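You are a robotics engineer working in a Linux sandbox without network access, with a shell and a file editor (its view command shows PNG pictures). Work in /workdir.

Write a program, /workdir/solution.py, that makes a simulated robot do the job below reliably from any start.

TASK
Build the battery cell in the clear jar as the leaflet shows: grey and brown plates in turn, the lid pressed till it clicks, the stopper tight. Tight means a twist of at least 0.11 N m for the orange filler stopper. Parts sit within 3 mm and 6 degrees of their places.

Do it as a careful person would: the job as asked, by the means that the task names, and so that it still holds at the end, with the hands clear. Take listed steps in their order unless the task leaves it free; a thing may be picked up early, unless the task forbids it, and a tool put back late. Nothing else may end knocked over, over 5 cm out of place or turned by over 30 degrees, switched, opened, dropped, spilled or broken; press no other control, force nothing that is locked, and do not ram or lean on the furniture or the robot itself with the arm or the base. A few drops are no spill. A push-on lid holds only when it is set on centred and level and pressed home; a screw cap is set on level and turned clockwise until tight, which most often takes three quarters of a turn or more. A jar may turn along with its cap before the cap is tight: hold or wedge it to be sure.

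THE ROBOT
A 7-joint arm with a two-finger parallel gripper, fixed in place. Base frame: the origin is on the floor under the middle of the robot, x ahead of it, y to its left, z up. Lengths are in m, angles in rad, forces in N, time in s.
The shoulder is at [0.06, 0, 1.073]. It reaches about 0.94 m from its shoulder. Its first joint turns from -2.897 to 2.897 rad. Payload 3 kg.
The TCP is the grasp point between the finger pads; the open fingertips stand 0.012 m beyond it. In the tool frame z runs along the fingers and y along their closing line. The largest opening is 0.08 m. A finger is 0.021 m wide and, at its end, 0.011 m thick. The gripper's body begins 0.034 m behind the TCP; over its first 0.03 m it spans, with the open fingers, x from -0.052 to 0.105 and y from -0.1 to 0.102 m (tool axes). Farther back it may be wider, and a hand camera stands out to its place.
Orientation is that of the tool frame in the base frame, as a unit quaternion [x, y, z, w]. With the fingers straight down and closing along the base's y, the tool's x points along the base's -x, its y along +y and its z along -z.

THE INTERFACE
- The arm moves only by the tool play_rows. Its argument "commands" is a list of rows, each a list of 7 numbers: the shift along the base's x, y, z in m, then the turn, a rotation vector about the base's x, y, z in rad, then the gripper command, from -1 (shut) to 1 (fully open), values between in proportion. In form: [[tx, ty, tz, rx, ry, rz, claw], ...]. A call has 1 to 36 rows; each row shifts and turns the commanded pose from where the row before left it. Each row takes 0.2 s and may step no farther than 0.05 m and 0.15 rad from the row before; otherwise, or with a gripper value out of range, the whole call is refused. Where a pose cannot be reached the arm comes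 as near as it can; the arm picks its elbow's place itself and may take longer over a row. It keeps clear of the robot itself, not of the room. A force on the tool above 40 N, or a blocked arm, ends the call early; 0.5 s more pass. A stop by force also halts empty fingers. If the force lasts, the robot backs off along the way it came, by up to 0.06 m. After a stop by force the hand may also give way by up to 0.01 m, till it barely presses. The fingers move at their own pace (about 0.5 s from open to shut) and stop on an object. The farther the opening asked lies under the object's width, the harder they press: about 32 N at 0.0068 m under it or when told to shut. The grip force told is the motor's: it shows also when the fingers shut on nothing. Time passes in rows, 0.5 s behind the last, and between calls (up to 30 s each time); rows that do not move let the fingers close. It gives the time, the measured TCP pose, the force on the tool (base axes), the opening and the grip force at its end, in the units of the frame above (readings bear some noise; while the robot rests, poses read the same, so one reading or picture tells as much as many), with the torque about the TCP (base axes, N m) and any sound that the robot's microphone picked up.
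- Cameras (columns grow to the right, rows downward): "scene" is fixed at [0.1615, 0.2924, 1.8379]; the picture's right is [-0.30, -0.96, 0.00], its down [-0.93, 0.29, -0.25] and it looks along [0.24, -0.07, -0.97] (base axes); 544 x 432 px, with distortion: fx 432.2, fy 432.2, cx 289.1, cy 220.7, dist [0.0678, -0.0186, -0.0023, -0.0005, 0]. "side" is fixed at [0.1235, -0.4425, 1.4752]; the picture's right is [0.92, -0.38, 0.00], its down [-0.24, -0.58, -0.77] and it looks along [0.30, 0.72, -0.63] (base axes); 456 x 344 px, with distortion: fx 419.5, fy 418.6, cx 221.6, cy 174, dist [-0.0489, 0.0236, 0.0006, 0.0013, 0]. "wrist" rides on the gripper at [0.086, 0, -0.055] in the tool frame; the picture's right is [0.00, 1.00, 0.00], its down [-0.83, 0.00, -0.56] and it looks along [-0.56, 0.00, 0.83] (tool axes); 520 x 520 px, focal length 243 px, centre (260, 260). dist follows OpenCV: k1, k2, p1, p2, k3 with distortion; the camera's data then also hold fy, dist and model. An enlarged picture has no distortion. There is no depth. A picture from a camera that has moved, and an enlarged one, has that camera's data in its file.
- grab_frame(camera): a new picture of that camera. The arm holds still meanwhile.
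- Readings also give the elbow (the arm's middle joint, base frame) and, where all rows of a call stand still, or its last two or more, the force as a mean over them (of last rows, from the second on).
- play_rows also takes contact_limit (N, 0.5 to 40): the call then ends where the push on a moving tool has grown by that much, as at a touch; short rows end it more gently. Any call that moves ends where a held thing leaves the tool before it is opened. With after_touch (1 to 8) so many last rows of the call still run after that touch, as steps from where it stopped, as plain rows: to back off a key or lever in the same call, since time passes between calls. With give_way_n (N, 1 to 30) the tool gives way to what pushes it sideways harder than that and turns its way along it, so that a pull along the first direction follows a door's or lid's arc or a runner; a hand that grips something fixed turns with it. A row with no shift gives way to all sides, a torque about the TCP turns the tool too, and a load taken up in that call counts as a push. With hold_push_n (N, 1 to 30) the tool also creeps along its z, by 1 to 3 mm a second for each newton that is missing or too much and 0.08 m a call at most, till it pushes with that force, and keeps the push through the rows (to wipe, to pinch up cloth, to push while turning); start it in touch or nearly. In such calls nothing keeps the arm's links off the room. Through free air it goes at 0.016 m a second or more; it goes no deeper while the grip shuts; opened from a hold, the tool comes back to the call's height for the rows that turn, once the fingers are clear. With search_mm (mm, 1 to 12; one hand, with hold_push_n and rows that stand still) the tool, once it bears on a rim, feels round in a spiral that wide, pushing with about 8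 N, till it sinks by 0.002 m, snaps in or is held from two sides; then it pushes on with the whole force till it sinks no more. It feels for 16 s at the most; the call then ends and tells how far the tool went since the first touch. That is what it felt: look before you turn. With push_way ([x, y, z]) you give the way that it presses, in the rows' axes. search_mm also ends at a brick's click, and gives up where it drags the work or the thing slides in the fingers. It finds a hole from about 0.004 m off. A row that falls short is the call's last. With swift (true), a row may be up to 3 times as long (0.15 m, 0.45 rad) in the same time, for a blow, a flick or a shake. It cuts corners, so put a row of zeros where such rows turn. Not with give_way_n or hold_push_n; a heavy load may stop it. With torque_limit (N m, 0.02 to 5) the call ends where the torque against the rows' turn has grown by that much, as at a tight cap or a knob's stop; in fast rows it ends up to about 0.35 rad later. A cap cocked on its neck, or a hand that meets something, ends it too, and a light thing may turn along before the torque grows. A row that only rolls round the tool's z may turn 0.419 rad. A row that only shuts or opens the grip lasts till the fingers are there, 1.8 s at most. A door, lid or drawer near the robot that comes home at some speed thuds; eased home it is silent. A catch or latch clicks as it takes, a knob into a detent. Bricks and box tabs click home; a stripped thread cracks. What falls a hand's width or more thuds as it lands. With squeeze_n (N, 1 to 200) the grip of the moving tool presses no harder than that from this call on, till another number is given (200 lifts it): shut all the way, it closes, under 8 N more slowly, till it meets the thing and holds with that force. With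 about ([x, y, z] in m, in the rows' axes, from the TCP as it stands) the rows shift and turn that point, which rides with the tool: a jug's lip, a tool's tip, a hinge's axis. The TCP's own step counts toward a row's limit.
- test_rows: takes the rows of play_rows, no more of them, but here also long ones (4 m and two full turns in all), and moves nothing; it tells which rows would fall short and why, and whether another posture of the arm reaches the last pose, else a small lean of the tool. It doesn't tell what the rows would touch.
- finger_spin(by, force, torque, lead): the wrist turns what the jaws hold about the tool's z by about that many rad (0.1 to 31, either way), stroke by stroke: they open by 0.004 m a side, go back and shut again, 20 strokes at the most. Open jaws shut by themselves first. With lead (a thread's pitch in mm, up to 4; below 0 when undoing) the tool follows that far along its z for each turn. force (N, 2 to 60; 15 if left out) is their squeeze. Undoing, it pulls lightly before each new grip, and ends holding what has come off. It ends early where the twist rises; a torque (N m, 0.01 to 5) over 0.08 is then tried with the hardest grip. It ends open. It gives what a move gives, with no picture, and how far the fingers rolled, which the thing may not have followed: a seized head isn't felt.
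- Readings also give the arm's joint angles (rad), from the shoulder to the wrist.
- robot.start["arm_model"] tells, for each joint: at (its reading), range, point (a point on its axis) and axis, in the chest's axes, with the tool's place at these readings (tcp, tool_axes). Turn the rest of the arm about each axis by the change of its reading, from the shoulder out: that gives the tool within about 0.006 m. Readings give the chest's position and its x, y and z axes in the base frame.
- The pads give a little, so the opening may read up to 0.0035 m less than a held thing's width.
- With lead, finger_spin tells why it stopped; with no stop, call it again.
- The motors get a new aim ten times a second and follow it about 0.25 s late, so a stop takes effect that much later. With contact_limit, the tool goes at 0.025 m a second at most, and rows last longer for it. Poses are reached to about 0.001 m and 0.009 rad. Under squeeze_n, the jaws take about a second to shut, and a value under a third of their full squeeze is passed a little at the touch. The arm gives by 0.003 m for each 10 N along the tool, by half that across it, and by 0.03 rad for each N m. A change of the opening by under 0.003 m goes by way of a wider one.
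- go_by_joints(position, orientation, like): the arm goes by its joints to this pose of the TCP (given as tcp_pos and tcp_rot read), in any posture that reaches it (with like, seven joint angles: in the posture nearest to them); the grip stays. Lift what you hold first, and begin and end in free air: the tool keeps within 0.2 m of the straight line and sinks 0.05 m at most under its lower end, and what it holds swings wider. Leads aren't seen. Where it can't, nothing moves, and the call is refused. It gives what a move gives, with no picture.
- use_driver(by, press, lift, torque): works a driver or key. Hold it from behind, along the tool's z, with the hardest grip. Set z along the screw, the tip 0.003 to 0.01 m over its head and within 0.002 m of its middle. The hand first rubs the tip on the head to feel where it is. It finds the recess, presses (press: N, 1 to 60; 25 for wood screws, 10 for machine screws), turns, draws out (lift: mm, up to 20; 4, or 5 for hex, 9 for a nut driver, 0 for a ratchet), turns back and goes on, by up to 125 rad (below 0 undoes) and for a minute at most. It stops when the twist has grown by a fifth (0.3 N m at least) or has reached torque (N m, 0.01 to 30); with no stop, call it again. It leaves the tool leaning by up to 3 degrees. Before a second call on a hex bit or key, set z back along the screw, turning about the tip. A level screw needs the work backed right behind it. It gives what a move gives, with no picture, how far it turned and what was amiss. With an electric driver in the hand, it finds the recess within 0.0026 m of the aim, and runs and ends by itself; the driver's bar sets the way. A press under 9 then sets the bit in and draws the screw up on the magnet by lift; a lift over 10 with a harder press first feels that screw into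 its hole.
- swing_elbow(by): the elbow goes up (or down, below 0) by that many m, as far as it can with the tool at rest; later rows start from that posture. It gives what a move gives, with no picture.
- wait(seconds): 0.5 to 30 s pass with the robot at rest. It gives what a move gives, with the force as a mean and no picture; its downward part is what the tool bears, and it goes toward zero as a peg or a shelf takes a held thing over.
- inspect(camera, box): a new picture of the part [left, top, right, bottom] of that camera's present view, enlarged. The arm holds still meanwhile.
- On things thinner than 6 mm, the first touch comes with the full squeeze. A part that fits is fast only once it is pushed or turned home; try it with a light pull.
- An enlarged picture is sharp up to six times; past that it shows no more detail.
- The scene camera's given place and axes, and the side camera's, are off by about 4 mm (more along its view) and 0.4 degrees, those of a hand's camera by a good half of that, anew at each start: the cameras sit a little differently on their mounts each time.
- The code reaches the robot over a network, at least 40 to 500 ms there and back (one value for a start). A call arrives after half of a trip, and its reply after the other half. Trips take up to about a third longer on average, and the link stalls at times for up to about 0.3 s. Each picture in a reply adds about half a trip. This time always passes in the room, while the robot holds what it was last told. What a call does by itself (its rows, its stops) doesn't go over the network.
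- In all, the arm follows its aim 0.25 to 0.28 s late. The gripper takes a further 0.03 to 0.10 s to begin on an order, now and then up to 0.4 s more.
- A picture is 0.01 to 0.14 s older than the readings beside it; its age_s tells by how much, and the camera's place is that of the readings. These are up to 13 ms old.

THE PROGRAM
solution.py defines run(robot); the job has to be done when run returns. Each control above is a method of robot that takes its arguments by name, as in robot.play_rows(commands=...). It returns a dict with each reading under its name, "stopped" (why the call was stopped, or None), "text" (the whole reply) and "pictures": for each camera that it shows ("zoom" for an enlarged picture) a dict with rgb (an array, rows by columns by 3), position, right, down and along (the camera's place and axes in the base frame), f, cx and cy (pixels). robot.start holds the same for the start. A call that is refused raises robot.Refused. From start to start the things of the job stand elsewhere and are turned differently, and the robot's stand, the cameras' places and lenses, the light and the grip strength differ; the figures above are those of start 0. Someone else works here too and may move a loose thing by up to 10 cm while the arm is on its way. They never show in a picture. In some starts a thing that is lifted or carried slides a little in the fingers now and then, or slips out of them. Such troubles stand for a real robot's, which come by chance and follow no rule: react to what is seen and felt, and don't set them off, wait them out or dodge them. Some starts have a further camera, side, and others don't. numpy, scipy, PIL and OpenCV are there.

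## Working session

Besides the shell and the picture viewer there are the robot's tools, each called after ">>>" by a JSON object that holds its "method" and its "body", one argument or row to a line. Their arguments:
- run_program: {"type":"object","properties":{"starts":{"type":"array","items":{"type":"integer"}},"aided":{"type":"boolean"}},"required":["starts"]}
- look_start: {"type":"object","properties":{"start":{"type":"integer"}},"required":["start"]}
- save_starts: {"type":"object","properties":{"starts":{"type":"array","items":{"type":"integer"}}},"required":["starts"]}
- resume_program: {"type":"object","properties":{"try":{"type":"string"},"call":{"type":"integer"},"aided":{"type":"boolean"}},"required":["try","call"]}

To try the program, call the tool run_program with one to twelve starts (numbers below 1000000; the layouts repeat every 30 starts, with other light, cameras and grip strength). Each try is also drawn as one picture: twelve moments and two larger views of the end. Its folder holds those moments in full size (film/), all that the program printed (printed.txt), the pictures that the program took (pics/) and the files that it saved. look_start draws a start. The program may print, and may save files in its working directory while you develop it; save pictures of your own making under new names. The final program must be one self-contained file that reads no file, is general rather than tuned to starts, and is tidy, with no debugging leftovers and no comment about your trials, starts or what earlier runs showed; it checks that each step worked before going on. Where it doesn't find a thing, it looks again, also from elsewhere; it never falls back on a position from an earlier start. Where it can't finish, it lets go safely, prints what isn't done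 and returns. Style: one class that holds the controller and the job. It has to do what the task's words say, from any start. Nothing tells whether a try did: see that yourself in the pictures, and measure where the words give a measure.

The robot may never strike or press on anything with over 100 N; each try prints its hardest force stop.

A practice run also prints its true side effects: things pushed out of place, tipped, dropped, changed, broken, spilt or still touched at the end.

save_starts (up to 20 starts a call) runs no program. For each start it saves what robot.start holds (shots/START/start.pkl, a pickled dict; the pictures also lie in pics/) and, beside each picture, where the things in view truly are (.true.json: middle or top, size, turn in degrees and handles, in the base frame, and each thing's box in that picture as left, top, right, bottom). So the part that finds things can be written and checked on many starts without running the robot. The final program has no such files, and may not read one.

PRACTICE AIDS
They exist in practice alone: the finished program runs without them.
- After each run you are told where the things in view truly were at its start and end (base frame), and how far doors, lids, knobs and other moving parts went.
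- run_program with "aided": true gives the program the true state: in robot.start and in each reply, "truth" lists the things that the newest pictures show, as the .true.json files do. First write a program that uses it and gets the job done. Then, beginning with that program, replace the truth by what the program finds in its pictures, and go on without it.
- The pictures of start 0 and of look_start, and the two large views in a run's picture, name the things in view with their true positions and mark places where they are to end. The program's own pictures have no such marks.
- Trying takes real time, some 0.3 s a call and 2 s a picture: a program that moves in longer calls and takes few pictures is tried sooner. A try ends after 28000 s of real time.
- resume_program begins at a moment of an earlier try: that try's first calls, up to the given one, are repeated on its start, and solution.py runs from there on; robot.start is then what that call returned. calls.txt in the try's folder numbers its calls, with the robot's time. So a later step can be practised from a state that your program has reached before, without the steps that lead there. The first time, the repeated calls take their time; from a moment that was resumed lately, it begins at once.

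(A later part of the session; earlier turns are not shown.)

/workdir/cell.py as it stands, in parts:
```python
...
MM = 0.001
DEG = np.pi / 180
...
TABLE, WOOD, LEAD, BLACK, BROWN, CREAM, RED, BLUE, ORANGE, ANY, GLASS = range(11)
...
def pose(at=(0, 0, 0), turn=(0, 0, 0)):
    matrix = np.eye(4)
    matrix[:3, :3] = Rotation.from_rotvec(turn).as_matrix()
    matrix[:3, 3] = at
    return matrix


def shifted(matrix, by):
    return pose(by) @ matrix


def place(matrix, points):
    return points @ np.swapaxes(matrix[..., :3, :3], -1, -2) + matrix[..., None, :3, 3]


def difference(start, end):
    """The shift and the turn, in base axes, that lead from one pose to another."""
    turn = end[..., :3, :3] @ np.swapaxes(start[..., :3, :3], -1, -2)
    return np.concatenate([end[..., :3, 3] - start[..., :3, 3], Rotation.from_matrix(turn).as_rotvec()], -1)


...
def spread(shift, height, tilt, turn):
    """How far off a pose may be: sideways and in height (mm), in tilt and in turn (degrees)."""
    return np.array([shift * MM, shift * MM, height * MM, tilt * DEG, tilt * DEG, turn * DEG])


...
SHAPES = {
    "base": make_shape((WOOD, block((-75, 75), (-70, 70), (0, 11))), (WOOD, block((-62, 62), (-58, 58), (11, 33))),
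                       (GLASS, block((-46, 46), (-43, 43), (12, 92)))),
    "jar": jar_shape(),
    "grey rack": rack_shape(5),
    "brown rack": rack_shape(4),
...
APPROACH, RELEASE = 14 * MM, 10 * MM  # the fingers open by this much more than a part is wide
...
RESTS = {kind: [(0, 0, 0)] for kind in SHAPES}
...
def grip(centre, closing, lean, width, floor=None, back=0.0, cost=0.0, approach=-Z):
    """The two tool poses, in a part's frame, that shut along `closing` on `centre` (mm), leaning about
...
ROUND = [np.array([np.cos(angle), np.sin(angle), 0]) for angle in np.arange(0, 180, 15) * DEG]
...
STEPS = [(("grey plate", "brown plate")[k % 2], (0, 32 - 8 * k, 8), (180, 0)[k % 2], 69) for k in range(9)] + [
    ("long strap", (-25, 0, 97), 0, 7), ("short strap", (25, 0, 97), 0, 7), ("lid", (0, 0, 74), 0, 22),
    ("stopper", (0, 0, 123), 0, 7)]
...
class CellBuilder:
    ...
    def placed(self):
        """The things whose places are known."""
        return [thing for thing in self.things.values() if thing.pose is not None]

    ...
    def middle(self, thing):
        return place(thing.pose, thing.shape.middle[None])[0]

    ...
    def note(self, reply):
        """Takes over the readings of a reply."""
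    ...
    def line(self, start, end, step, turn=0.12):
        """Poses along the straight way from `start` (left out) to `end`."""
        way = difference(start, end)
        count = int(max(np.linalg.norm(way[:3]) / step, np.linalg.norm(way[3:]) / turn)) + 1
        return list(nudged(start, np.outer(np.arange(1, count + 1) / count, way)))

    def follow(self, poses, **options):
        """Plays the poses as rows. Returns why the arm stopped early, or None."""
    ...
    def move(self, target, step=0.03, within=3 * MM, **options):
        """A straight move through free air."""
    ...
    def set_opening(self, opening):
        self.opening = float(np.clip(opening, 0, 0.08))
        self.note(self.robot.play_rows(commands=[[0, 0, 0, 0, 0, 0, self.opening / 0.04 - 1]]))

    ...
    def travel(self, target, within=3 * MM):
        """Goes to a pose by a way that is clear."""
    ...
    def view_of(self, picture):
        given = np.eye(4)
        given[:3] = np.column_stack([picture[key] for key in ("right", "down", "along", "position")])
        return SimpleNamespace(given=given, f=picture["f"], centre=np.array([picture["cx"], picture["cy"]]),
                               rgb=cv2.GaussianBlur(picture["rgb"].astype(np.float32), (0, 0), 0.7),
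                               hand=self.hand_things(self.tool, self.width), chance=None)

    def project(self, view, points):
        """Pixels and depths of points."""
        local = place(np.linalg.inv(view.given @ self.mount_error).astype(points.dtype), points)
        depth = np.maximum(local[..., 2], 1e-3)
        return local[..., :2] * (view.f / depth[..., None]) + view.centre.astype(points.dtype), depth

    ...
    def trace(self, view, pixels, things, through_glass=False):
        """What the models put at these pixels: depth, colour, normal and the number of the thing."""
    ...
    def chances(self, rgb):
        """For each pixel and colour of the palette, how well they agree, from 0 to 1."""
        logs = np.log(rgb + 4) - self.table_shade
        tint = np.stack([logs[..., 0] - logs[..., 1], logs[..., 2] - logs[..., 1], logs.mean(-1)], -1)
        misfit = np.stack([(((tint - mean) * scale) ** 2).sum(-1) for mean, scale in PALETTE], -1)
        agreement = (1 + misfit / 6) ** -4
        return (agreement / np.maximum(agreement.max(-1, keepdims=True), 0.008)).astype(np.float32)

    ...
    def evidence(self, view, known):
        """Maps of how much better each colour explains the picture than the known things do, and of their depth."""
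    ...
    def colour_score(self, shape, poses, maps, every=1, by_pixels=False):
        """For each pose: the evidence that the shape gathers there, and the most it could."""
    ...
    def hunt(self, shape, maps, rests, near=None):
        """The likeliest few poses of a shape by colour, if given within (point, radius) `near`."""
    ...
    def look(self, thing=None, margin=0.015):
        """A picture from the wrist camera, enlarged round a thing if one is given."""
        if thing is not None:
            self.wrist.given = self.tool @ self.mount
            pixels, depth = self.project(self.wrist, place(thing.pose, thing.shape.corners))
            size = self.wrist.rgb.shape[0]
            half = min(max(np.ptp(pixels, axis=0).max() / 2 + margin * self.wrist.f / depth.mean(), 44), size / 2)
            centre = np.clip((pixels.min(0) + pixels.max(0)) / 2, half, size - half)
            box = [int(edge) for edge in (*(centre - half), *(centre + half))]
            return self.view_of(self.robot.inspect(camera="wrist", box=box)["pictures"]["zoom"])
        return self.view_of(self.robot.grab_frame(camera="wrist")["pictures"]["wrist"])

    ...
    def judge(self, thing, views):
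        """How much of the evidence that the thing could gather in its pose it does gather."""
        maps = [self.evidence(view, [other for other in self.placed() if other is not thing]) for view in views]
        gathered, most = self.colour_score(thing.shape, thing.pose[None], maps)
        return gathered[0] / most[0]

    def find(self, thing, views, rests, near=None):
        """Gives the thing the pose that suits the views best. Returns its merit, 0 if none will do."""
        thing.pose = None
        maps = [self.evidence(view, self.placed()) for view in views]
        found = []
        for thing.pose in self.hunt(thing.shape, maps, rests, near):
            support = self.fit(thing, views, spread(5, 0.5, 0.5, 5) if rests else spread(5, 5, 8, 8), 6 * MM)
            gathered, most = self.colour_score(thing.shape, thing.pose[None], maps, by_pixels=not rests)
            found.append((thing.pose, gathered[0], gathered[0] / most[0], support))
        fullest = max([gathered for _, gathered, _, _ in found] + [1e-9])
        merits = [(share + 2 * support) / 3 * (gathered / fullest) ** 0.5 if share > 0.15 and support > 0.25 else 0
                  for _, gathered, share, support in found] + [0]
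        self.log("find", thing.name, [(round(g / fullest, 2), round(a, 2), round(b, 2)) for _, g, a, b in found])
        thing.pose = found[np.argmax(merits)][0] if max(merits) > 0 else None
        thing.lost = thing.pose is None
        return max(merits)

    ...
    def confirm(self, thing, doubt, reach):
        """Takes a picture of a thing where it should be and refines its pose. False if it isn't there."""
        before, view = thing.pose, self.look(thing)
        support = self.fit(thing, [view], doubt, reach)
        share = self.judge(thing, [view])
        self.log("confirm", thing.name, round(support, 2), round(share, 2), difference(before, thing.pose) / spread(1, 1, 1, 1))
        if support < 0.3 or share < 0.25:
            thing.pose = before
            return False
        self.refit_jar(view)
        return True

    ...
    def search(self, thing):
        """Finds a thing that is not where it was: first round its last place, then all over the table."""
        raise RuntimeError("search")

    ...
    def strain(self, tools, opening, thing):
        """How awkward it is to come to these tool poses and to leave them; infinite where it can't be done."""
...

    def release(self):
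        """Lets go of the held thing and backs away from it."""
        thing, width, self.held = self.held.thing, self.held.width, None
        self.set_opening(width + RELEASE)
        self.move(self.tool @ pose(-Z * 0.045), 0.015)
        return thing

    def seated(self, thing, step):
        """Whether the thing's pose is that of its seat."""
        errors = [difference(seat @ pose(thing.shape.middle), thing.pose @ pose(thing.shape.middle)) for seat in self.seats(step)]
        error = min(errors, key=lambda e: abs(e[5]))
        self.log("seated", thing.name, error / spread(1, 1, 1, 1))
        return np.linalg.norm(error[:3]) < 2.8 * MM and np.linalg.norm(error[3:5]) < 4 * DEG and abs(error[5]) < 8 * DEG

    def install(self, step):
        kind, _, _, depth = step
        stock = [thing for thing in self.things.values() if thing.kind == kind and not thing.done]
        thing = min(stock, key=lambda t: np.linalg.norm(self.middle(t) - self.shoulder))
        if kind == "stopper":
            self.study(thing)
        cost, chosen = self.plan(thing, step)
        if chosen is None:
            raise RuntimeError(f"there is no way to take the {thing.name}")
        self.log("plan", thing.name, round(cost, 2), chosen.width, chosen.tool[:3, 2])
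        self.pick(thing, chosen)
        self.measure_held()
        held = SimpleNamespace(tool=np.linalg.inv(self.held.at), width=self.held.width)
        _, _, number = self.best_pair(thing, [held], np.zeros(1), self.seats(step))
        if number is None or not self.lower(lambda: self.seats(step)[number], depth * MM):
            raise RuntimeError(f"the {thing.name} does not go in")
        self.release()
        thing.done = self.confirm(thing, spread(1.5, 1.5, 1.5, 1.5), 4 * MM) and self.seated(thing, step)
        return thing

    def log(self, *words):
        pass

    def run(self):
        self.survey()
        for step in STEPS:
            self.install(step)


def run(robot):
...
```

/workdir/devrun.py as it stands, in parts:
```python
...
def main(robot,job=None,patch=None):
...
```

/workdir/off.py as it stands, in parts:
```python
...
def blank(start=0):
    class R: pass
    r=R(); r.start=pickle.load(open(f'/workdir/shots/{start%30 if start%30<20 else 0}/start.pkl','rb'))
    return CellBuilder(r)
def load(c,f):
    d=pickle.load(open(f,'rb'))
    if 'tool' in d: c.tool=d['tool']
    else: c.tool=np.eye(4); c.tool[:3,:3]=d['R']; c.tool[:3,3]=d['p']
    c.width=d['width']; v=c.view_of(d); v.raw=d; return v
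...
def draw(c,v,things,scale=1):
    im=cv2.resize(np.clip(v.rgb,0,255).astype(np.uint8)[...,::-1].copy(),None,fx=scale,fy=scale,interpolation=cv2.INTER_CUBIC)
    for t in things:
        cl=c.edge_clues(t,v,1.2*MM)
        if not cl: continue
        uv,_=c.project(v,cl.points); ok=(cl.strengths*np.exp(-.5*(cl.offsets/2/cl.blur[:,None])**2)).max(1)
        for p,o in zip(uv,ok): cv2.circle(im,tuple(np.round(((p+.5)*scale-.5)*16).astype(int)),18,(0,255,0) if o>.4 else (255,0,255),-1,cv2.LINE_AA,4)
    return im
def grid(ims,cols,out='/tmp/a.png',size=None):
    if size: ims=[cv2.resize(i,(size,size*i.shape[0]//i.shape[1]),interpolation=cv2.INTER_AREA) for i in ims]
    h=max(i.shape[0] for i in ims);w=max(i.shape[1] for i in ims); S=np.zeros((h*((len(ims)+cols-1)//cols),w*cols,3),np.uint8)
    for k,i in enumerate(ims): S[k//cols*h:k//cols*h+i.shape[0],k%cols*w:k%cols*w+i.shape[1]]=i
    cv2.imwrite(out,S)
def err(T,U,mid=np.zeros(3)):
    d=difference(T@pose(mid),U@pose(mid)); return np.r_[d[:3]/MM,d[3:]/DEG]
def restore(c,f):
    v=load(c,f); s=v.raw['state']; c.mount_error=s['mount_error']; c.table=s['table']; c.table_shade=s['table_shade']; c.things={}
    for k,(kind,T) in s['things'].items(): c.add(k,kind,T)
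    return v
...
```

View /tmp/a.png

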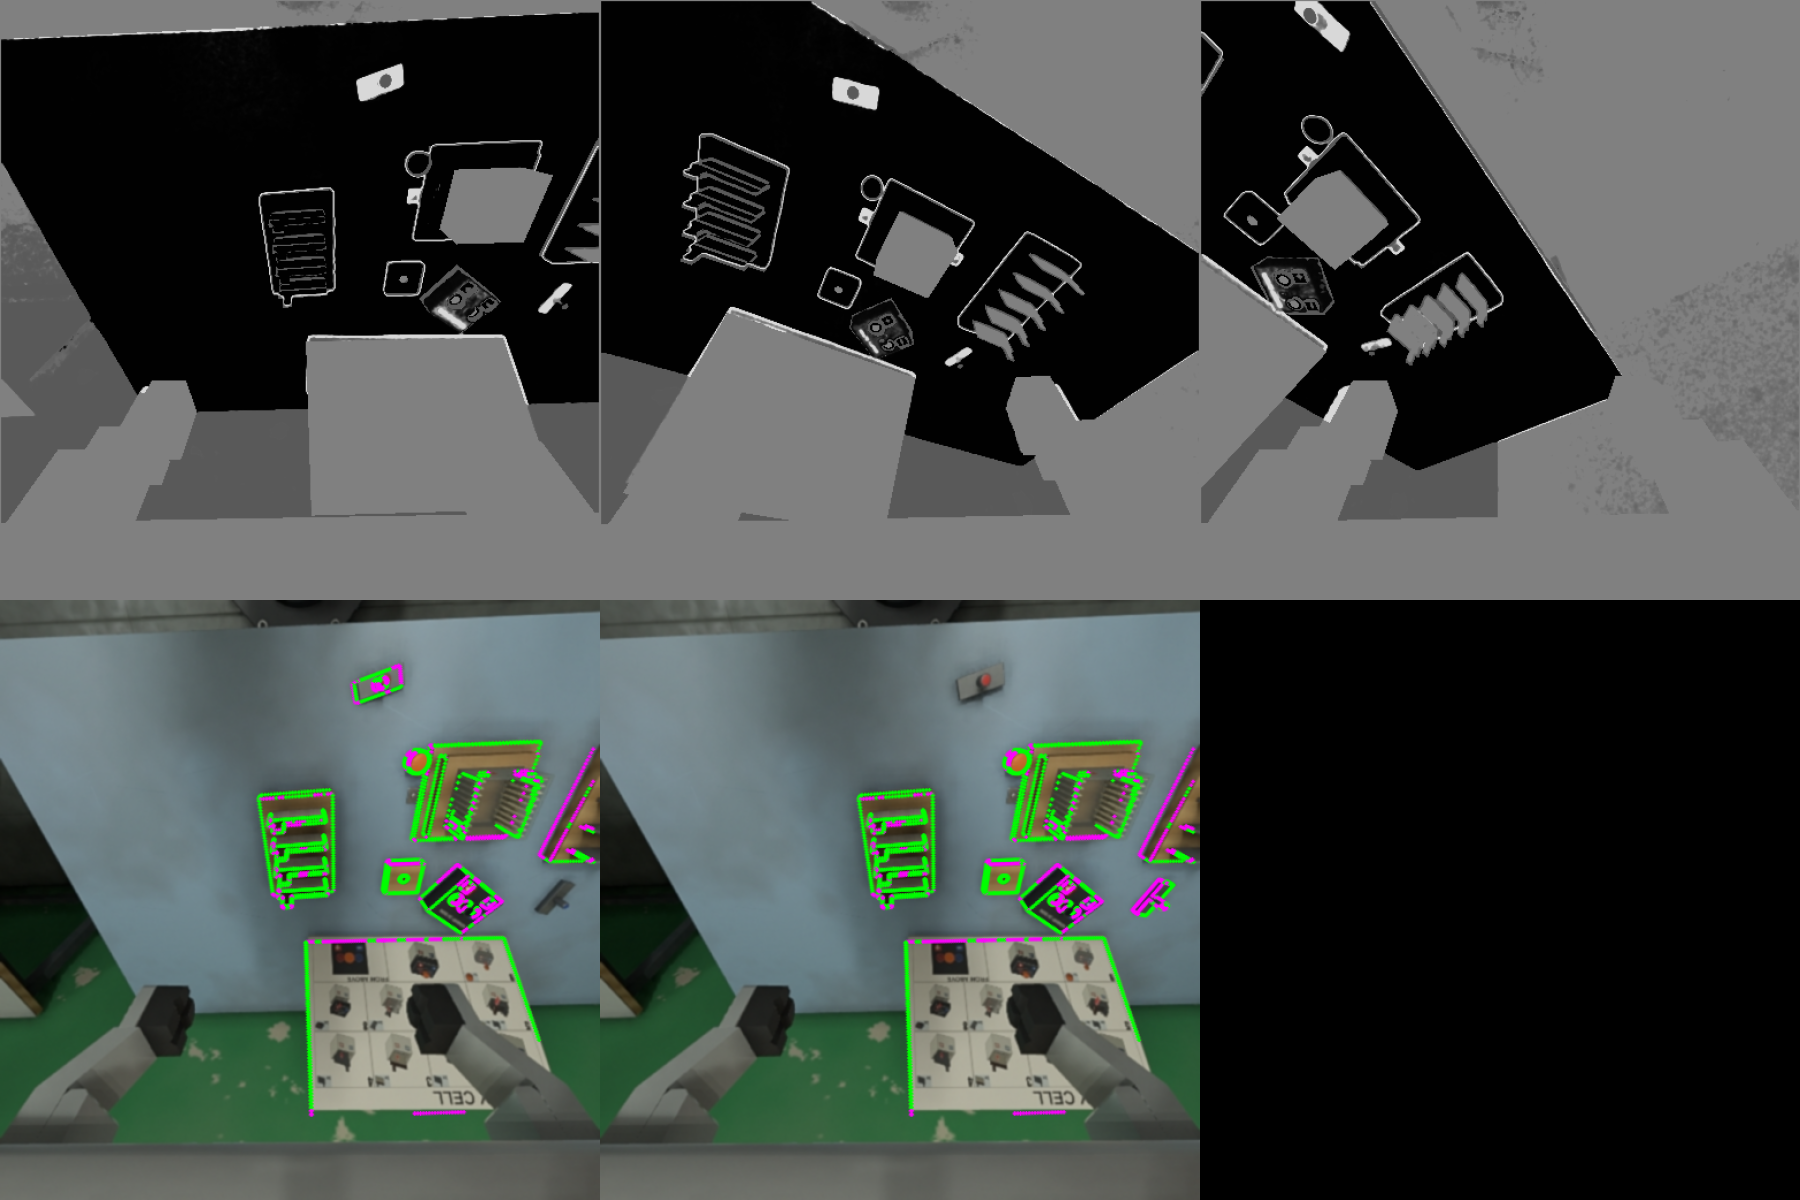

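```bash
cd /workdir; cat > /tmp/t.py <<'E'
from off import *
import json,truths
for s in range(20):
    d=pickle.load(open(f'shots/{s}/start.pkl','rb'))['pictures']['wrist']; print(s,[k for k in d if k not in('rgb','position','right','down','along')],d['f'],d['cx'],d['cy'],d['rgb'].shape) if s<6 or 'dist' in d else 0
c=blank(4)
restore(c,'runs/011_start4/v12.pkl')
T=pickle.load(open('runs/010_start4/T.pkl','rb'))
for t in T: print(t['name'],t['centre'],t['yaw'],t.get('tilt'))
for t in c.placed(): print(t.name,np.round(c.middle(t),4),np.round(Rotation.from_matrix(t.pose[:3,:3]).as_rotvec()/DEG,1))
for n in range(3,12):
    v=load(c,f'runs/011_start4/v{n}.pkl'); print(n,v.raw.get('age_s'),err(c.mount,np.linalg.inv(c.tool)@v.given),v.f)
E
python3 - < /tmp/t.py 2>&1 | cut -c1-170
```

```text
0 ['f', 'cx', 'cy', 'age_s'] 243.4 260.0 260.0 (520, 520, 3)
1 ['f', 'cx', 'cy', 'age_s'] 243.4 260.0 260.0 (520, 520, 3)
2 ['f', 'cx', 'cy', 'age_s'] 243.4 260.0 260.0 (520, 520, 3)
3 ['f', 'cx', 'cy', 'age_s'] 243.4 260.0 260.0 (520, 520, 3)
4 ['f', 'cx', 'cy', 'age_s'] 243.4 260.0 260.0 (520, 520, 3)
5 ['f', 'cx', 'cy', 'age_s'] 243.4 260.0 260.0 (520, 520, 3)
grey negative plate [0.44, 0.471, 0.794] -91.0 0
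grey negative plate [0.48, 0.47, 0.794] -91.0 0
grey negative plate [0.52, 0.469, 0.794] -91.0 0
grey negative plate [0.559, 0.468, 0.794] -91.0 0
grey negative plate [0.599, 0.467, 0.794] -91.0 0
long post strap [0.71, 0.469, 0.758] 74.0 0
brown positive plate [0.521, -0.019, 0.794] -88.0 0
brown positive plate [0.561, -0.018, 0.794] -88.0 0
brown positive plate [0.601, -0.016, 0.794] -88.0 0
brown positive plate [0.641, -0.015, 0.794] -88.0 0
short post strap [0.367, 0.091, 0.758] 15.0 0
black cell lid [0.702, 0.282, 0.767] -127.0 0
orange filler stopper [0.461, 0.155, 0.754] 65.0 0
clear cell jar [0.51, 0.25, 0.792] -90.0 0
grey plate board [0.52, 0.469, 0.753] -91.0 0
brown plate board [0.581, -0.017, 0.753] -88.0 0
leaflet [0.89 0.2  0.87] [-24.4  24.3 -89.4]
brown rack [ 0.58 -0.02  0.75] [  0.2  -0.1 -88.1]
grey rack [0.52 0.47 0.75] [ 1.2  0.1 88.6]
base [0.51 0.25 0.79] [  0.3   1.1 -90.2]
jar [0.51 0.25 0.79] [  0.3   1.1 -90.2]
brown plate 1 [ 0.52 -0.02  0.79] [  0.2  -0.1 -88.1]
brown plate 2 [ 0.56 -0.02  0.79] [  0.2  -0.1 -88.1]
brown plate 3 [ 0.6  -0.02  0.79] [  0.2  -0.1 -88.1]
brown plate 4 [ 0.64 -0.01  0.79] [  0.2  -0.1 -88.1]
grey plate 1 [0.6  0.47 0.79] [ 1.2  0.1 88.6]
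grey plate 2 [0.56 0.47 0.79] [ 1.2  0.1 88.6]
grey plate 3 [0.52 0.47 0.79] [ 1.2  0.1 88.6]
grey plate 4 [0.48 0.47 0.79] [ 1.2  0.1 88.6]
grey plate 5 [0.44 0.47 0.79] [ 1.2  0.1 88.6]
lid [0.7  0.28 0.77] [  -0.3   -0.3 -127. ]
stopper [0.46 0.15 0.75] [   0.8    0.3 -167.4]
rest [0.65 0.17 0.75] [-0.  -0.3 89.6]
long strap [0.36 0.09 0.76] [   0.3   -1.4 -165. ]
3 0.034 [-0.05  0.7  -0.14  0.04  0.02  0.04] 243.4
4 0.023 [-0.24 -0.03 -0.07 -0.06  0.08  0.11] 243.4
5 0.021 [-0.36  0.01 -0.16 -0.14  0.04  0.05] 243.4
6 0.027 [ 0.38 -0.31 -0.55 -0.01 -0.05  0.01] 565.0
7 0.017 [ 0.02  0.21 -0.15  0.02  0.05  0.08] 570.1
8 0.026 [-0.13  0.36 -0.27  0.11  0.06  0.08] 666.1
9 0.042 [-0.3   0.06 -0.1  -0.15  0.04  0.1 ] 575.3
10 0.023 [-0.02  0.69 -0.39  0.06  0.05  0.09] 687.8
11 0.034 [-0.08  0.05 -0.24 -0.02 -0.01  0.11] 583.2
```

```bash
cd /workdir; python3 - <<'E'
import re
def sub(f,a,b):
    s=open(f).read(); assert s.count(a)==1,(f,a,s.count(a)); open(f,'w').write(s.replace(a,b))
f='src/e_find.py'
sub(f,'''            return self.view_of(self.robot.inspect(camera="wrist", box=box)["pictures"]["zoom"])
        return self.view_of(self.robot.grab_frame(camera="wrist")["pictures"]["wrist"])''',
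'''            return self.view_of(self.note(self.robot.inspect(camera="wrist", box=box))["pictures"]["zoom"])
        return self.view_of(self.note(self.robot.grab_frame(camera="wrist"))["pictures"]["wrist"])''')
sub(f,'''        """How much of the evidence that the thing could gather in its pose it does gather."""
        maps = [self.evidence(view, [other for other in self.placed() if other is not thing]) for view in views]
        gathered, most = self.colour_score(thing.shape, thing.pose[None], maps)
        return gathered[0] / most[0]
''','''        """The share of the thing's pixels that have the colour they should have."""
        things, agreement = [thing] + [other for other in self.placed() if other is not thing], [[0]]
        for view in views:
            pixels = self.project(view, place(thing.pose, thing.shape.spots))[0].round()
            pixels = pixels[np.all((pixels >= 0) & (pixels < view.rgb.shape[1::-1]), axis=1)]
            _, colour, _, owner = self.trace(view, pixels, things)
            mine = (owner == 0) & (colour < ANY)
            column, row = pixels[mine].astype(int).T
            agreement.append(self.chances(view.rgb[row, column])[np.arange(len(row)), colour[mine]])
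        return np.concatenate(agreement).mean()
''')
sub(f,'spread(5, 0.5, 0.5, 5) if rests','spread(5, 0.5, 0.01, 5) if rests')
sub(f,'if support < 0.3 or share < 0.25:','if support < 0.3 or share < 0.45:')
f='src/f_job.py'
sub(f,'''        self.release()
        thing.done =''','''        if kind == "lid":
            self.press_home()
        self.release()
        thing.done =''')
sub(f,'''    def release(self):''','''    def press_home(self):
        """Presses the held lid down until it snaps."""
        for limit in (15, 25, 35):
            if "snap" in self.sounds:
                return
            self.follow(self.line(self.tool, shifted(self.tool, -Z * 0.012), MM), contact_limit=limit)
            self.log("press", limit, self.tool[2, 3], self.force, self.sounds)

    def tighten(self):
        """Takes the stopper in line with the filler neck and screws it tight."""
        stopper, lid = self.things["stopper"], self.things["lid"]
        grips = [g for way in ROUND for g in grip((0, 0, 22), way, 0, 28.6)]
        axis = lid.pose.copy()
        axis[:3, 3] += axis[:3, 2] * (stopper.pose - lid.pose)[2, 3]
        tools = axis @ np.array([g.tool for g in grips])
        self.opening = 28.6 * MM + APPROACH
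        target = tools[self.strain(tools, self.opening, stopper).argmin()]
        self.travel(target @ pose(-Z * 0.045))
        self.move(target @ pose(-Z * 0.03), 0.008, 0.6 * MM)
        self.move(target, 0.005, MM, contact_limit=6)
        for _ in range(3):
            reply = self.note(self.robot.finger_spin(by=4 * np.pi, torque=0.16, lead=3))
            self.log("spin", reply["text"], self.tool[2, 3])
            if reply["stopped"]:
                break
        self.set_opening(28.6 * MM + APPROACH)
        self.move(self.tool @ pose(-Z * 0.045), 0.015)
        self.confirm(stopper, spread(1, 3, 1, 1), 5 * MM)
        self.seated(stopper, STEPS[-1])

    def release(self):''')
sub(f,'''            self.install(step)
''','''            self.install(step)
        self.tighten()
''')
E
cat src/[a-z]_*.py > cell.py
```

```text
(no output)
```

>>> {"method": "run_program", "body": {
  "starts": [4]
}}

```text
start 4: the program ran to its end; ended at 6 s after 2 calls; force stops 0; side effects: none; picture: runs/012_start4/film.png
truly, at the start (base frame, m): grey negative plate middle [0.44, 0.471, 0.794], turned -91.0 degrees; grey negative plate middle [0.48, 0.47, 0.794], turned -91.0 degrees; grey negative plate middle [0.52, 0.469, 0.794], turned -91.0 degrees; grey negative plate middle [0.559, 0.468, 0.794], turned -91.0 degrees; grey negative plate middle [0.599, 0.467, 0.794], turned -91.0 degrees; long post strap middle [0.71, 0.469, 0.758], turned 74.0 degrees; brown positive plate middle [0.521, -0.019, 0.794], turned -88.0 degrees; brown positive plate middle [0.561, -0.018, 0.794], turned -88.0 degrees; brown positive plate middle [0.601, -0.016, 0.794], turned -88.0 degrees; brown positive plate middle [0.641, -0.015, 0.794], turned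 -88.0 degrees; short post strap middle [0.367, 0.091, 0.758], turned 15.0 degrees; black cell lid middle [0.702, 0.282, 0.767], turned -127.0 degrees; orange filler stopper middle [0.461, 0.155, 0.754], turned 65.0 degrees; clear cell jar middle [0.51, 0.25, 0.792], turned -90.0 degrees; grey plate board middle [0.52, 0.469, 0.753], turned -91.0 degrees
truly, at the end (base frame, m): grey negative plate middle [0.44, 0.471, 0.794], turned -91.0 degrees; grey negative plate middle [0.48, 0.47, 0.794], turned -91.0 degrees; grey negative plate middle [0.52, 0.469, 0.794], turned -91.0 degrees; grey negative plate middle [0.559, 0.468, 0.794], turned -91.0 degrees; grey negative plate middle [0.599, 0.467, 0.794], turned -91.0 degrees; long post strap middle [0.71, 0.469, 0.758], turned 74.0 degrees; brown positive plate middle [0.521, -0.019, 0.794], turned -88.0 degrees; brown positive plate middle [0.561, -0.018, 0.794], turned -88.0 degrees; brown positive plate middle [0.601, -0.016, 0.794], turned -88.0 degrees; brown positive plate middle [0.641, -0.015, 0.794], turned -88.0 degrees; short post strap middle [0.367, 0.091, 0.758], turned 15.0 degrees; black cell lid middle [0.702, 0.282, 0.767], turned -127.0 degrees; orange filler stopper middle [0.461, 0.155, 0.754], turned 65.0 degrees; brown plate board middle [0.581, -0.017, 0.753], turned -88.0 degrees; clear cell jar middle [0.51, 0.25, 0.792], turned -90.0 degrees
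```

```bash
cd /workdir; cat runs/012_start4/log.txt | tail -12; python3 -c "
import pickle
s=pickle.load(open('shots/4/start.pkl','rb')); print(s.keys()); print(s['text'][:1200])"
```

```text
    views = self.overview((-0.5, 0, 0.5))
  File "/workdir/cell.py", line 763, in overview
    views.append(self.look())
                 ~~~~~~~~~^^
  File "/workdir/cell.py", line 719, in look
    return self.view_of(self.note(self.robot.grab_frame(camera="wrist"))["pictures"]["wrist"])
                        ~~~~~~~~~^^^^^^^^^^^^^^^^^^^^^^^^^^^^^^^^^^^^^^^
  File "/workdir/devrun.py", line 10, in note
    s.now=r['time']
          ~^^^^^^^^
KeyError: 'time'
real 5 cpu 2
dict_keys(['stopped', 'text', 'time', 'tcp_pos', 'tcp_rot', 'force', 'wrist_torque', 'width', 'finger_force', 'joint angles', 'elbow', 'chest position', 'chest axes', 'pictures', 'arm_model'])
time: 0.0
tcp_pos: [0.3302, 0.3556, 1.1142]
tcp_rot: [0.001, 1.0, 0.0, -0.002]
force: [-0.3, -0.7, -0.7]
wrist_torque: [0.03, 0.0, -0.02]
width: 0.08
finger_force: 0.0
joint angles: [0.946, -0.337, -0.024, 2.316, -0.005, 1.162, 0.927]
elbow: [0.0484, -0.0224, 1.4013]
chest position: [-0.0001, -0.0001, 1.073]
chest axes: [[1.0, 0.0, 0.0], [0.0, 1.0, 0.0], [0.0, 0.0, 1.0]]
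```

```bash
cd /workdir; cat > ed.py <<'E'
def sub(f,a,b):
    f='/workdir/src/'+[n for n in __import__('os').listdir('/workdir/src') if n.startswith(f)][0]
    s=open(f).read(); assert s.count(a)==1,(f,a,s.count(a)); open(f,'w').write(s.replace(a,b))
def method(f,name,new):
    """replace a whole method"""
    import re
    f='/workdir/src/'+[n for n in __import__('os').listdir('/workdir/src') if n.startswith(f)][0]
    s=open(f).read(); m=re.search(r'    def %s\(.*?(?=\n    def |\n    # ---|\n\ndef |\Z)'%name,s,re.S); assert m,name
    open(f,'w').write(s[:m.start()]+new.strip('\n')+('\n' if new.strip() else '')+s[m.end()+(0 if new.strip() else 1):])
import atexit,os
atexit.register(lambda: os.system('cd /workdir; cat src/[a-z]_*.py > cell.py; python3 -m py_compile cell.py'))
E
python3 - <<'E'
from ed import *
sub('e','''            return self.view_of(self.note(self.robot.inspect(camera="wrist", box=box))["pictures"]["zoom"])
        return self.view_of(self.note(self.robot.grab_frame(camera="wrist"))["pictures"]["wrist"])''',
'''            view = self.view_of(self.robot.inspect(camera="wrist", box=box)["pictures"]["zoom"])
        else:
            view = self.view_of(self.robot.grab_frame(camera="wrist")["pictures"]["wrist"])
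        self.tool = view.given @ np.linalg.inv(self.mount)
        return view''')
E
```

```text
(no output)
```

>>> {"method": "run_program", "body": {
  "starts": [4]
}}

```text
start 4: the program ran to its end; ended at 134 s after 47 calls; force stops 0; side effects: cl plate1 is still touched; picture: runs/013_start4/film.png
truly, at the start (base frame, m): grey negative plate middle [0.44, 0.471, 0.794], turned -91.0 degrees; grey negative plate middle [0.48, 0.47, 0.794], turned -91.0 degrees; grey negative plate middle [0.52, 0.469, 0.794], turned -91.0 degrees; grey negative plate middle [0.559, 0.468, 0.794], turned -91.0 degrees; grey negative plate middle [0.599, 0.467, 0.794], turned -91.0 degrees; long post strap middle [0.71, 0.469, 0.758], turned 74.0 degrees; brown positive plate middle [0.521, -0.019, 0.794], turned -88.0 degrees; brown positive plate middle [0.561, -0.018, 0.794], turned -88.0 degrees; brown positive plate middle [0.601, -0.016, 0.794], turned -88.0 degrees; brown positive plate middle [0.641, -0.015, 0.794], turned -88.0 degrees; short post strap middle [0.367, 0.091, 0.758], turned 15.0 degrees; black cell lid middle [0.702, 0.282, 0.767], turned -127.0 degrees; orange filler stopper middle [0.461, 0.155, 0.754], turned 65.0 degrees; clear cell jar middle [0.51, 0.25, 0.792], turned -90.0 degrees; grey plate board middle [0.52, 0.469, 0.753], turned -91.0 degrees
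truly, at the end (base frame, m): grey negative plate middle [0.542, 0.249, 0.808], turned -90.0 degrees; grey negative plate middle [0.48, 0.47, 0.794], turned -91.0 degrees; grey negative plate middle [0.519, 0.469, 0.794], turned -91.0 degrees; grey negative plate middle [0.559, 0.468, 0.794], turned -91.0 degrees; grey negative plate middle [0.599, 0.467, 0.794], turned -91.0 degrees; long post strap middle [0.71, 0.469, 0.758], turned 74.0 degrees; brown positive plate middle [0.521, -0.019, 0.841], turned -88.0 degrees; brown positive plate middle [0.561, -0.018, 0.794], turned -88.0 degrees; brown positive plate middle [0.601, -0.016, 0.794], turned -88.0 degrees; brown positive plate middle [0.641, -0.015, 0.794], turned -88.0 degrees; short post strap middle [0.367, 0.091, 0.758], turned 15.0 degrees; black cell lid middle [0.702, 0.282, 0.767], turned -127.0 degrees; orange filler stopper middle [0.461, 0.155, 0.754], turned 65.0 degrees; brown plate board middle [0.581, -0.017, 0.753], turned -88.0 degrees; vent rest middle [0.655, 0.17, 0.748], turned -90.0 degrees; clear cell jar middle [0.51, 0.25, 0.792], turned -90.0 degrees
```

```bash
cd /workdir; cat runs/013_start4/log.txt | cut -c1-200
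```

```text
[5|14] find leaflet [(1.0, 0.81, 0.82)]
[5|14] find brown rack [(1.0, 0.58, 0.74)]
[5|14] find grey rack [(1.0, 0.58, 0.58), (0.96, 0.53, 0.64)]
[5|14] find base [(1.0, 0.81, 0.65)]
[9|53] labels [ 0.2 -0.5 -0.4 -0.5]
[9|53] jar 0.7742 [-1.6  0.6 -0.1  0.   0.  -0. ] [ 0.  -1.2 -0.8  0.2  0.1  0.4]
[10|59] stock brown rack [1.8362282028304773, 1.4973101547037257]
[11|65] stock grey rack [1.8186243453372903, 1.5723626276603966]
[11|65] find lid [(1.0, 0.43, 0.59)]
[11|65] find stopper [(0.99, 0.68, 0.85), (0.96, 0.66, 0.85), (0.96, 0.67, 0.85), (1.0, 0.7, 0.85)]
[11|65] find rest [(0.97, 0.78, 0.85), (1.0, 0.79, 0.84)]
[11|65] find long strap [(1.0, 0.22, 0.3)]
[11|65] find short strap [(1.0, 0.0, 0.14), (-197.4, -0.16, 0.16), (-164.65, -0.13, 0.17), (-284.79, -0.25, 0.12)]
[11|65] plan grey plate 5 2.34 0.014 [ 0.  0. -1.]
[12|88] confirm grey plate 5 0.91 0.99 [ 0.3  0.1 -0.  -0.1  0.2  0.1]
[13|90] confirm grey plate 5 0.84 0.99 [ 0.3 -0.2  0.1  0.   0.  -0.1]
[13|96] grip grey plate 5 0.0136 [-1.8 -0.4 -0.1 -0.  -0.2 -0.4]
[14|98] held grey plate 5 0.82 [ 0.  -0.  -0.1  0.1 -0.2 -0.1]
[15|104] held grey plate 5 0.81 [ 0.1  0.3 -0.3 -0.  -0.1  0.1]
[15|115] lower grey plate 5 6 -0.6 [-0.3  0.3  1. ] 
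[16|118] confirm grey plate 5 0.64 0.97 [-1.  -0.1  0.2 -0.2  0.3 -0.1]
[16|118] seated grey plate 5 [-0.  -0.7 -0.4 -0.1  0.7 -0.1]
[16|118] plan brown plate 1 2.05 0.014 [ 0.  0. -1.]
[17|123] confirm brown plate 1 0.92 0.99 [ 0.2  0.2 -0.4  0.1  0.1  0.2]
[18|126] confirm brown plate 1 0.89 0.99 [ 0.3 -0.   0.3  0.1 -0.1 -0. ]
[18|131] grip brown plate 1 0.0139 [-0.1  0.8 -1.7 -0.2  0.3 -0.3]
[19|133] held brown plate 1 0.93 [-0.2  0.2  0.3  0.2  0.  -0. ]
Traceback (most recent call last):
  File "/workdir/devrun.py", line 26, in main
    c=D(robot); job(c,cell) if job else c.run()
                                        ~~~~~^^
  File "/workdir/cell.py", line 1126, in run
    self.install(step)
    ~~~~~~~~~~~~^^^^^^
  File "/workdir/cell.py", line 1113, in install
    raise RuntimeError(f"the {thing.name} does not go in")
RuntimeError: the brown plate 1 does not go in
real 133 cpu 49
```

```bash
cd /workdir; cat > /tmp/t.py <<'E'
from off import *
import time
np.set_printoptions(precision=4)
c=blank(4)
restore(c,'runs/013_start4/v12.pkl')
print(c.things['long strap'].pose)
for k in ('long strap','short strap'): c.things[k].pose=None
views=[load(c,f'runs/013_start4/v{n}.pkl') for n in (3,4,5)]
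maps=[c.evidence(v,c.placed()) for v in views]
ims=[]
for k,T in (('short strap',pose([.367,.091,.74],Z*15*DEG)),('long strap',pose([.71,.469,.74],Z*74*DEG))):
    print(np.array(c.colour_score(SHAPES[k],T[None],maps)).T*1e4)
    for rep in range(2):
        t=time.time(); H=c.hunt(SHAPES[k],maps,RESTS[k]); print(time.time()-t,[(h[:3,3],np.array(c.colour_score(SHAPES[k],h[None],maps)).T*1e4) for h in H])
    th=c.things[k]; th.pose=T
    for v in views:
        uv=c.project(v,c.middle(th)[None])[0][0].astype(int)*5; im=np.pad(draw(c,v,[th],5),((200,200),(200,200),(0,0))); ims.append(im[uv[1]:uv[1]+400,uv[0]:uv[0]+400])
    th.pose=None
grid(ims,3)
E
python3 - < /tmp/t.py
```

```text
[[-0.9626  0.2711 -0.      0.3668]
 [-0.2711 -0.9626  0.      0.0855]
 [-0.      0.      1.      0.7389]
 [ 0.      0.      0.      1.    ]]
[[20.6701 30.7075]]
3.4014384746551514 [(array([0.3659, 0.0909, 0.7395]), array([[23.5257, 31.5117]])), (array([0.3659, 0.0903, 0.7395]), array([[23.0534, 31.3624]]))]
3.3448967933654785 [(array([0.366 , 0.0909, 0.7395]), array([[23.5094, 31.5117]])), (array([0.366 , 0.0902, 0.7395]), array([[23.0282, 31.3624]]))]
[[-5.747  40.4946]]
3.2310280799865723 [(array([0.368 , 0.0836, 0.7395]), array([[11.1123, 36.5706]])), (array([0.368 , 0.0812, 0.7395]), array([[ 9.017 , 35.7556]]))]
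3.3107192516326904 [(array([0.3681, 0.0838, 0.7395]), array([[11.0934, 36.8341]]))]
```

View /tmp/a.png

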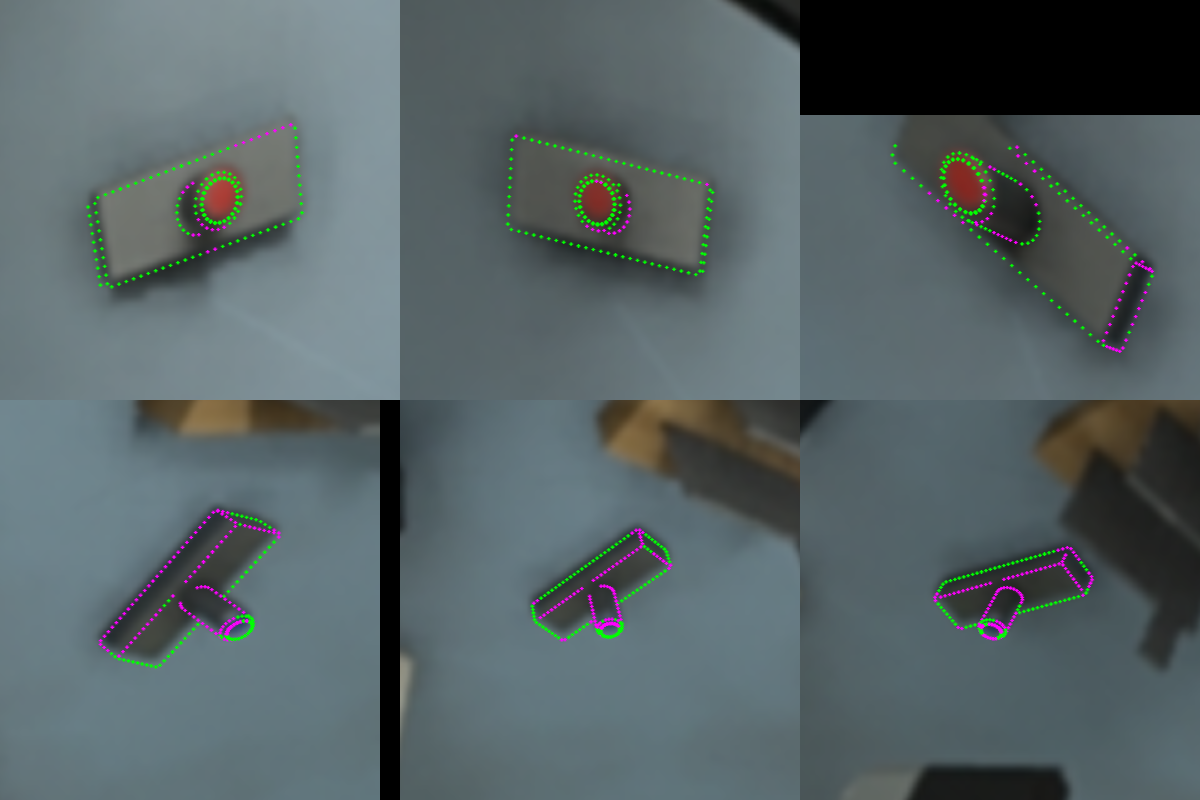

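```bash
cd /workdir; cat > solution.py <<'E'
import sys; sys.path.insert(0,'/workdir')
import devrun, numpy as np
def job(c,m):
    U=m.spread(1,1,1,1); np.set_printoptions(precision=2)
    T=m.pose([.5,.05,1.0],m.Z*.2)@m.DOWN
    c.travel(T)
    def rep(tag,target):
        a=m.difference(target,c.tool)/U
        c.note(c.robot.wait(seconds=.5)); b=m.difference(target,c.tool)/U
        c.note(c.robot.wait(seconds=1.5)); d=m.difference(target,c.tool)/U
        print(tag,a,'|',b[:3],'|',d)
    rep('travel',T)
    rng=np.random.default_rng(1)
    for k in range(4): c.follow([c.tool.copy()]); rep('zero',T)
    for k in range(6):
        T=m.shifted(T,m.Z*(-.026 if k%2==0 else .026)); c.follow(c.line(c.tool,T,.004),**({'contact_limit':5} if k<4 else {})); rep('z',T)
    for k in range(6):
        T=m.shifted(c.tool,rng.normal(size=3)*.001); c.follow([T]); rep('small',T)
    for k in range(4):
        T=m.shifted(T,rng.normal(size=3)*.03); c.follow(c.line(c.tool,T,.015)); rep('mid',T)
    for k in range(3): c.set_opening(.03 if k%2==0 else 0); rep('grip',T)
def run(robot): devrun.main(robot,job)
E
```

```text
(no output)
```

>>> {"method": "run_program", "body": {
  "starts": [4]
}}

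```text
start 4: the program ran to its end; ended at 133 s after 72 calls; force stops 0; side effects: none; picture: runs/014_start4/film.png
truly, at the start (base frame, m): grey negative plate middle [0.44, 0.471, 0.794], turned -91.0 degrees; grey negative plate middle [0.48, 0.47, 0.794], turned -91.0 degrees; grey negative plate middle [0.52, 0.469, 0.794], turned -91.0 degrees; grey negative plate middle [0.559, 0.468, 0.794], turned -91.0 degrees; grey negative plate middle [0.599, 0.467, 0.794], turned -91.0 degrees; long post strap middle [0.71, 0.469, 0.758], turned 74.0 degrees; brown positive plate middle [0.521, -0.019, 0.794], turned -88.0 degrees; brown positive plate middle [0.561, -0.018, 0.794], turned -88.0 degrees; brown positive plate middle [0.601, -0.016, 0.794], turned -88.0 degrees; brown positive plate middle [0.641, -0.015, 0.794], turned -88.0 degrees; short post strap middle [0.367, 0.091, 0.758], turned 15.0 degrees; black cell lid middle [0.702, 0.282, 0.767], turned -127.0 degrees; orange filler stopper middle [0.461, 0.155, 0.754], turned 65.0 degrees; clear cell jar middle [0.51, 0.25, 0.792], turned -90.0 degrees; grey plate board middle [0.52, 0.469, 0.753], turned -91.0 degrees
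truly, at the end (base frame, m): grey negative plate middle [0.44, 0.471, 0.794], turned -91.0 degrees; grey negative plate middle [0.48, 0.47, 0.794], turned -91.0 degrees; grey negative plate middle [0.52, 0.469, 0.794], turned -91.0 degrees; grey negative plate middle [0.559, 0.468, 0.794], turned -91.0 degrees; grey negative plate middle [0.599, 0.467, 0.794], turned -91.0 degrees; long post strap middle [0.71, 0.469, 0.758], turned 74.0 degrees; brown positive plate middle [0.521, -0.019, 0.794], turned -88.0 degrees; brown positive plate middle [0.561, -0.018, 0.794], turned -88.0 degrees; brown positive plate middle [0.601, -0.016, 0.794], turned -88.0 degrees; brown positive plate middle [0.641, -0.015, 0.794], turned -88.0 degrees; short post strap middle [0.367, 0.091, 0.758], turned 15.0 degrees; black cell lid middle [0.702, 0.282, 0.767], turned -127.0 degrees; orange filler stopper middle [0.461, 0.155, 0.754], turned 65.0 degrees; brown plate board middle [0.581, -0.017, 0.753], turned -88.0 degrees; clear cell jar middle [0.51, 0.25, 0.792], turned -90.0 degrees; vent rest middle [0.655, 0.17, 0.748], turned -90.0 degrees
```

```bash
cd /workdir; cat runs/014_start4/log.txt | cut -c1-200
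```

```text
travel [-0.9   0.6  -1.   -0.    0.   -0.09] | [-0.9  0.7 -1. ] | [-0.9   0.8  -1.   -0.    0.   -0.09]
zero [-0.9   0.8  -1.   -0.    0.   -0.09] | [-1.   0.8 -1. ] | [-0.9   0.8  -1.   -0.    0.   -0.09]
zero [-0.9   0.8  -1.   -0.    0.   -0.09] | [-0.9  0.8 -1. ] | [-1.    0.8  -1.   -0.    0.   -0.09]
zero [-1.    0.8  -1.   -0.    0.   -0.09] | [-1.   0.8 -1. ] | [-1.    0.8  -1.   -0.    0.   -0.09]
zero [-1.    0.8  -1.   -0.    0.   -0.09] | [-0.9  0.8 -1. ] | [-1.    0.8  -1.   -0.    0.   -0.09]
z [ 1.   -0.6   0.4  -0.01  0.11 -0.09] | [ 0.9 -0.7  0.6] | [ 0.9  -0.7   0.6  -0.    0.   -0.09]
z [ 0.    0.7   0.   -0.    0.    0.47] | [0.1 0.6 0. ] | [ 0.1   0.6   0.    0.01 -0.11  0.47]
z [-0.1  -0.8   0.7   0.01 -0.11 -0.09] | [-0.2 -0.8  0.8] | [-0.2  -0.8   0.8   0.01 -0.11 -0.09]
z [-0.6  -0.4  -0.5   0.01 -0.11 -0.09] | [-0.5 -0.4 -0.6] | [-0.5  -0.4  -0.6   0.01 -0.11 -0.09]
z [ 0.    0.9   0.9  -0.15  0.33 -0.09] | [0.  0.9 1.1] | [ 0.    0.9   1.1  -0.15  0.33 -0.09]
z [ 0.4   0.   -1.3   0.02 -0.23 -0.09] | [ 0.4  0.  -1.4] | [ 0.4   0.1  -1.4   0.02 -0.23 -0.09]
small [ 0.65 -0.12  0.77  0.    0.    0.  ] | [ 0.65 -0.12  0.77] | [ 0.65 -0.12  0.77  0.    0.    0.  ]
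small [-0.3  -0.41 -0.65  0.    0.    0.  ] | [-0.3  -0.41 -0.65] | [-0.3  -0.41 -0.65  0.    0.    0.  ]
small [0.34 0.42 0.54 0.   0.   0.  ] | [0.34 0.42 0.54] | [0.34 0.42 0.54 0.   0.   0.  ]
small [ 0.11  0.07 -0.15  0.    0.    0.  ] | [ 0.11  0.07 -0.05] | [ 0.11  0.07 -0.05  0.    0.    0.  ]
small [-0.16 -0.34  0.48  0.    0.    0.  ] | [-0.16 -0.34  0.48] | [-0.16 -0.34  0.48  0.    0.    0.  ]
small [0.3  0.46 0.19 0.   0.   0.  ] | [0.3  0.36 0.29] | [0.3  0.36 0.29 0.   0.   0.  ]
mid [ 0.36 -0.52  0.25  0.    0.    0.  ] | [ 0.36 -0.42  0.15] | [ 0.36 -0.42  0.15  0.    0.    0.  ]
mid [-0.87 -0.65 -0.55  0.    0.    0.  ] | [-0.87 -0.65 -0.65] | [-0.87 -0.65 -0.65  0.    0.    0.  ]
mid [-0.14  0.72 -0.41  0.    0.    0.  ] | [-0.14  0.82 -0.41] | [-0.14  0.82 -0.41  0.    0.    0.  ]
mid [ 0.13 -1.18 -0.03  0.    0.    0.  ] | [ 0.23 -1.18 -0.13] | [ 0.23 -1.18 -0.03  0.    0.    0.  ]
grip [ 0.23 -1.18 -0.03  0.    0.    0.  ] | [ 0.23 -1.18 -0.03] | [ 0.23 -1.18 -0.03  0.    0.    0.  ]
grip [ 0.23 -1.18 -0.03  0.    0.    0.  ] | [ 0.23 -1.18 -0.03] | [ 0.23 -1.18 -0.03  0.    0.    0.  ]
grip [ 0.23 -1.18 -0.03  0.    0.    0.  ] | [ 0.23 -1.18 -0.03] | [ 0.23 -1.18 -0.03  0.    0.    0.  ]
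real 66 cpu 3
```

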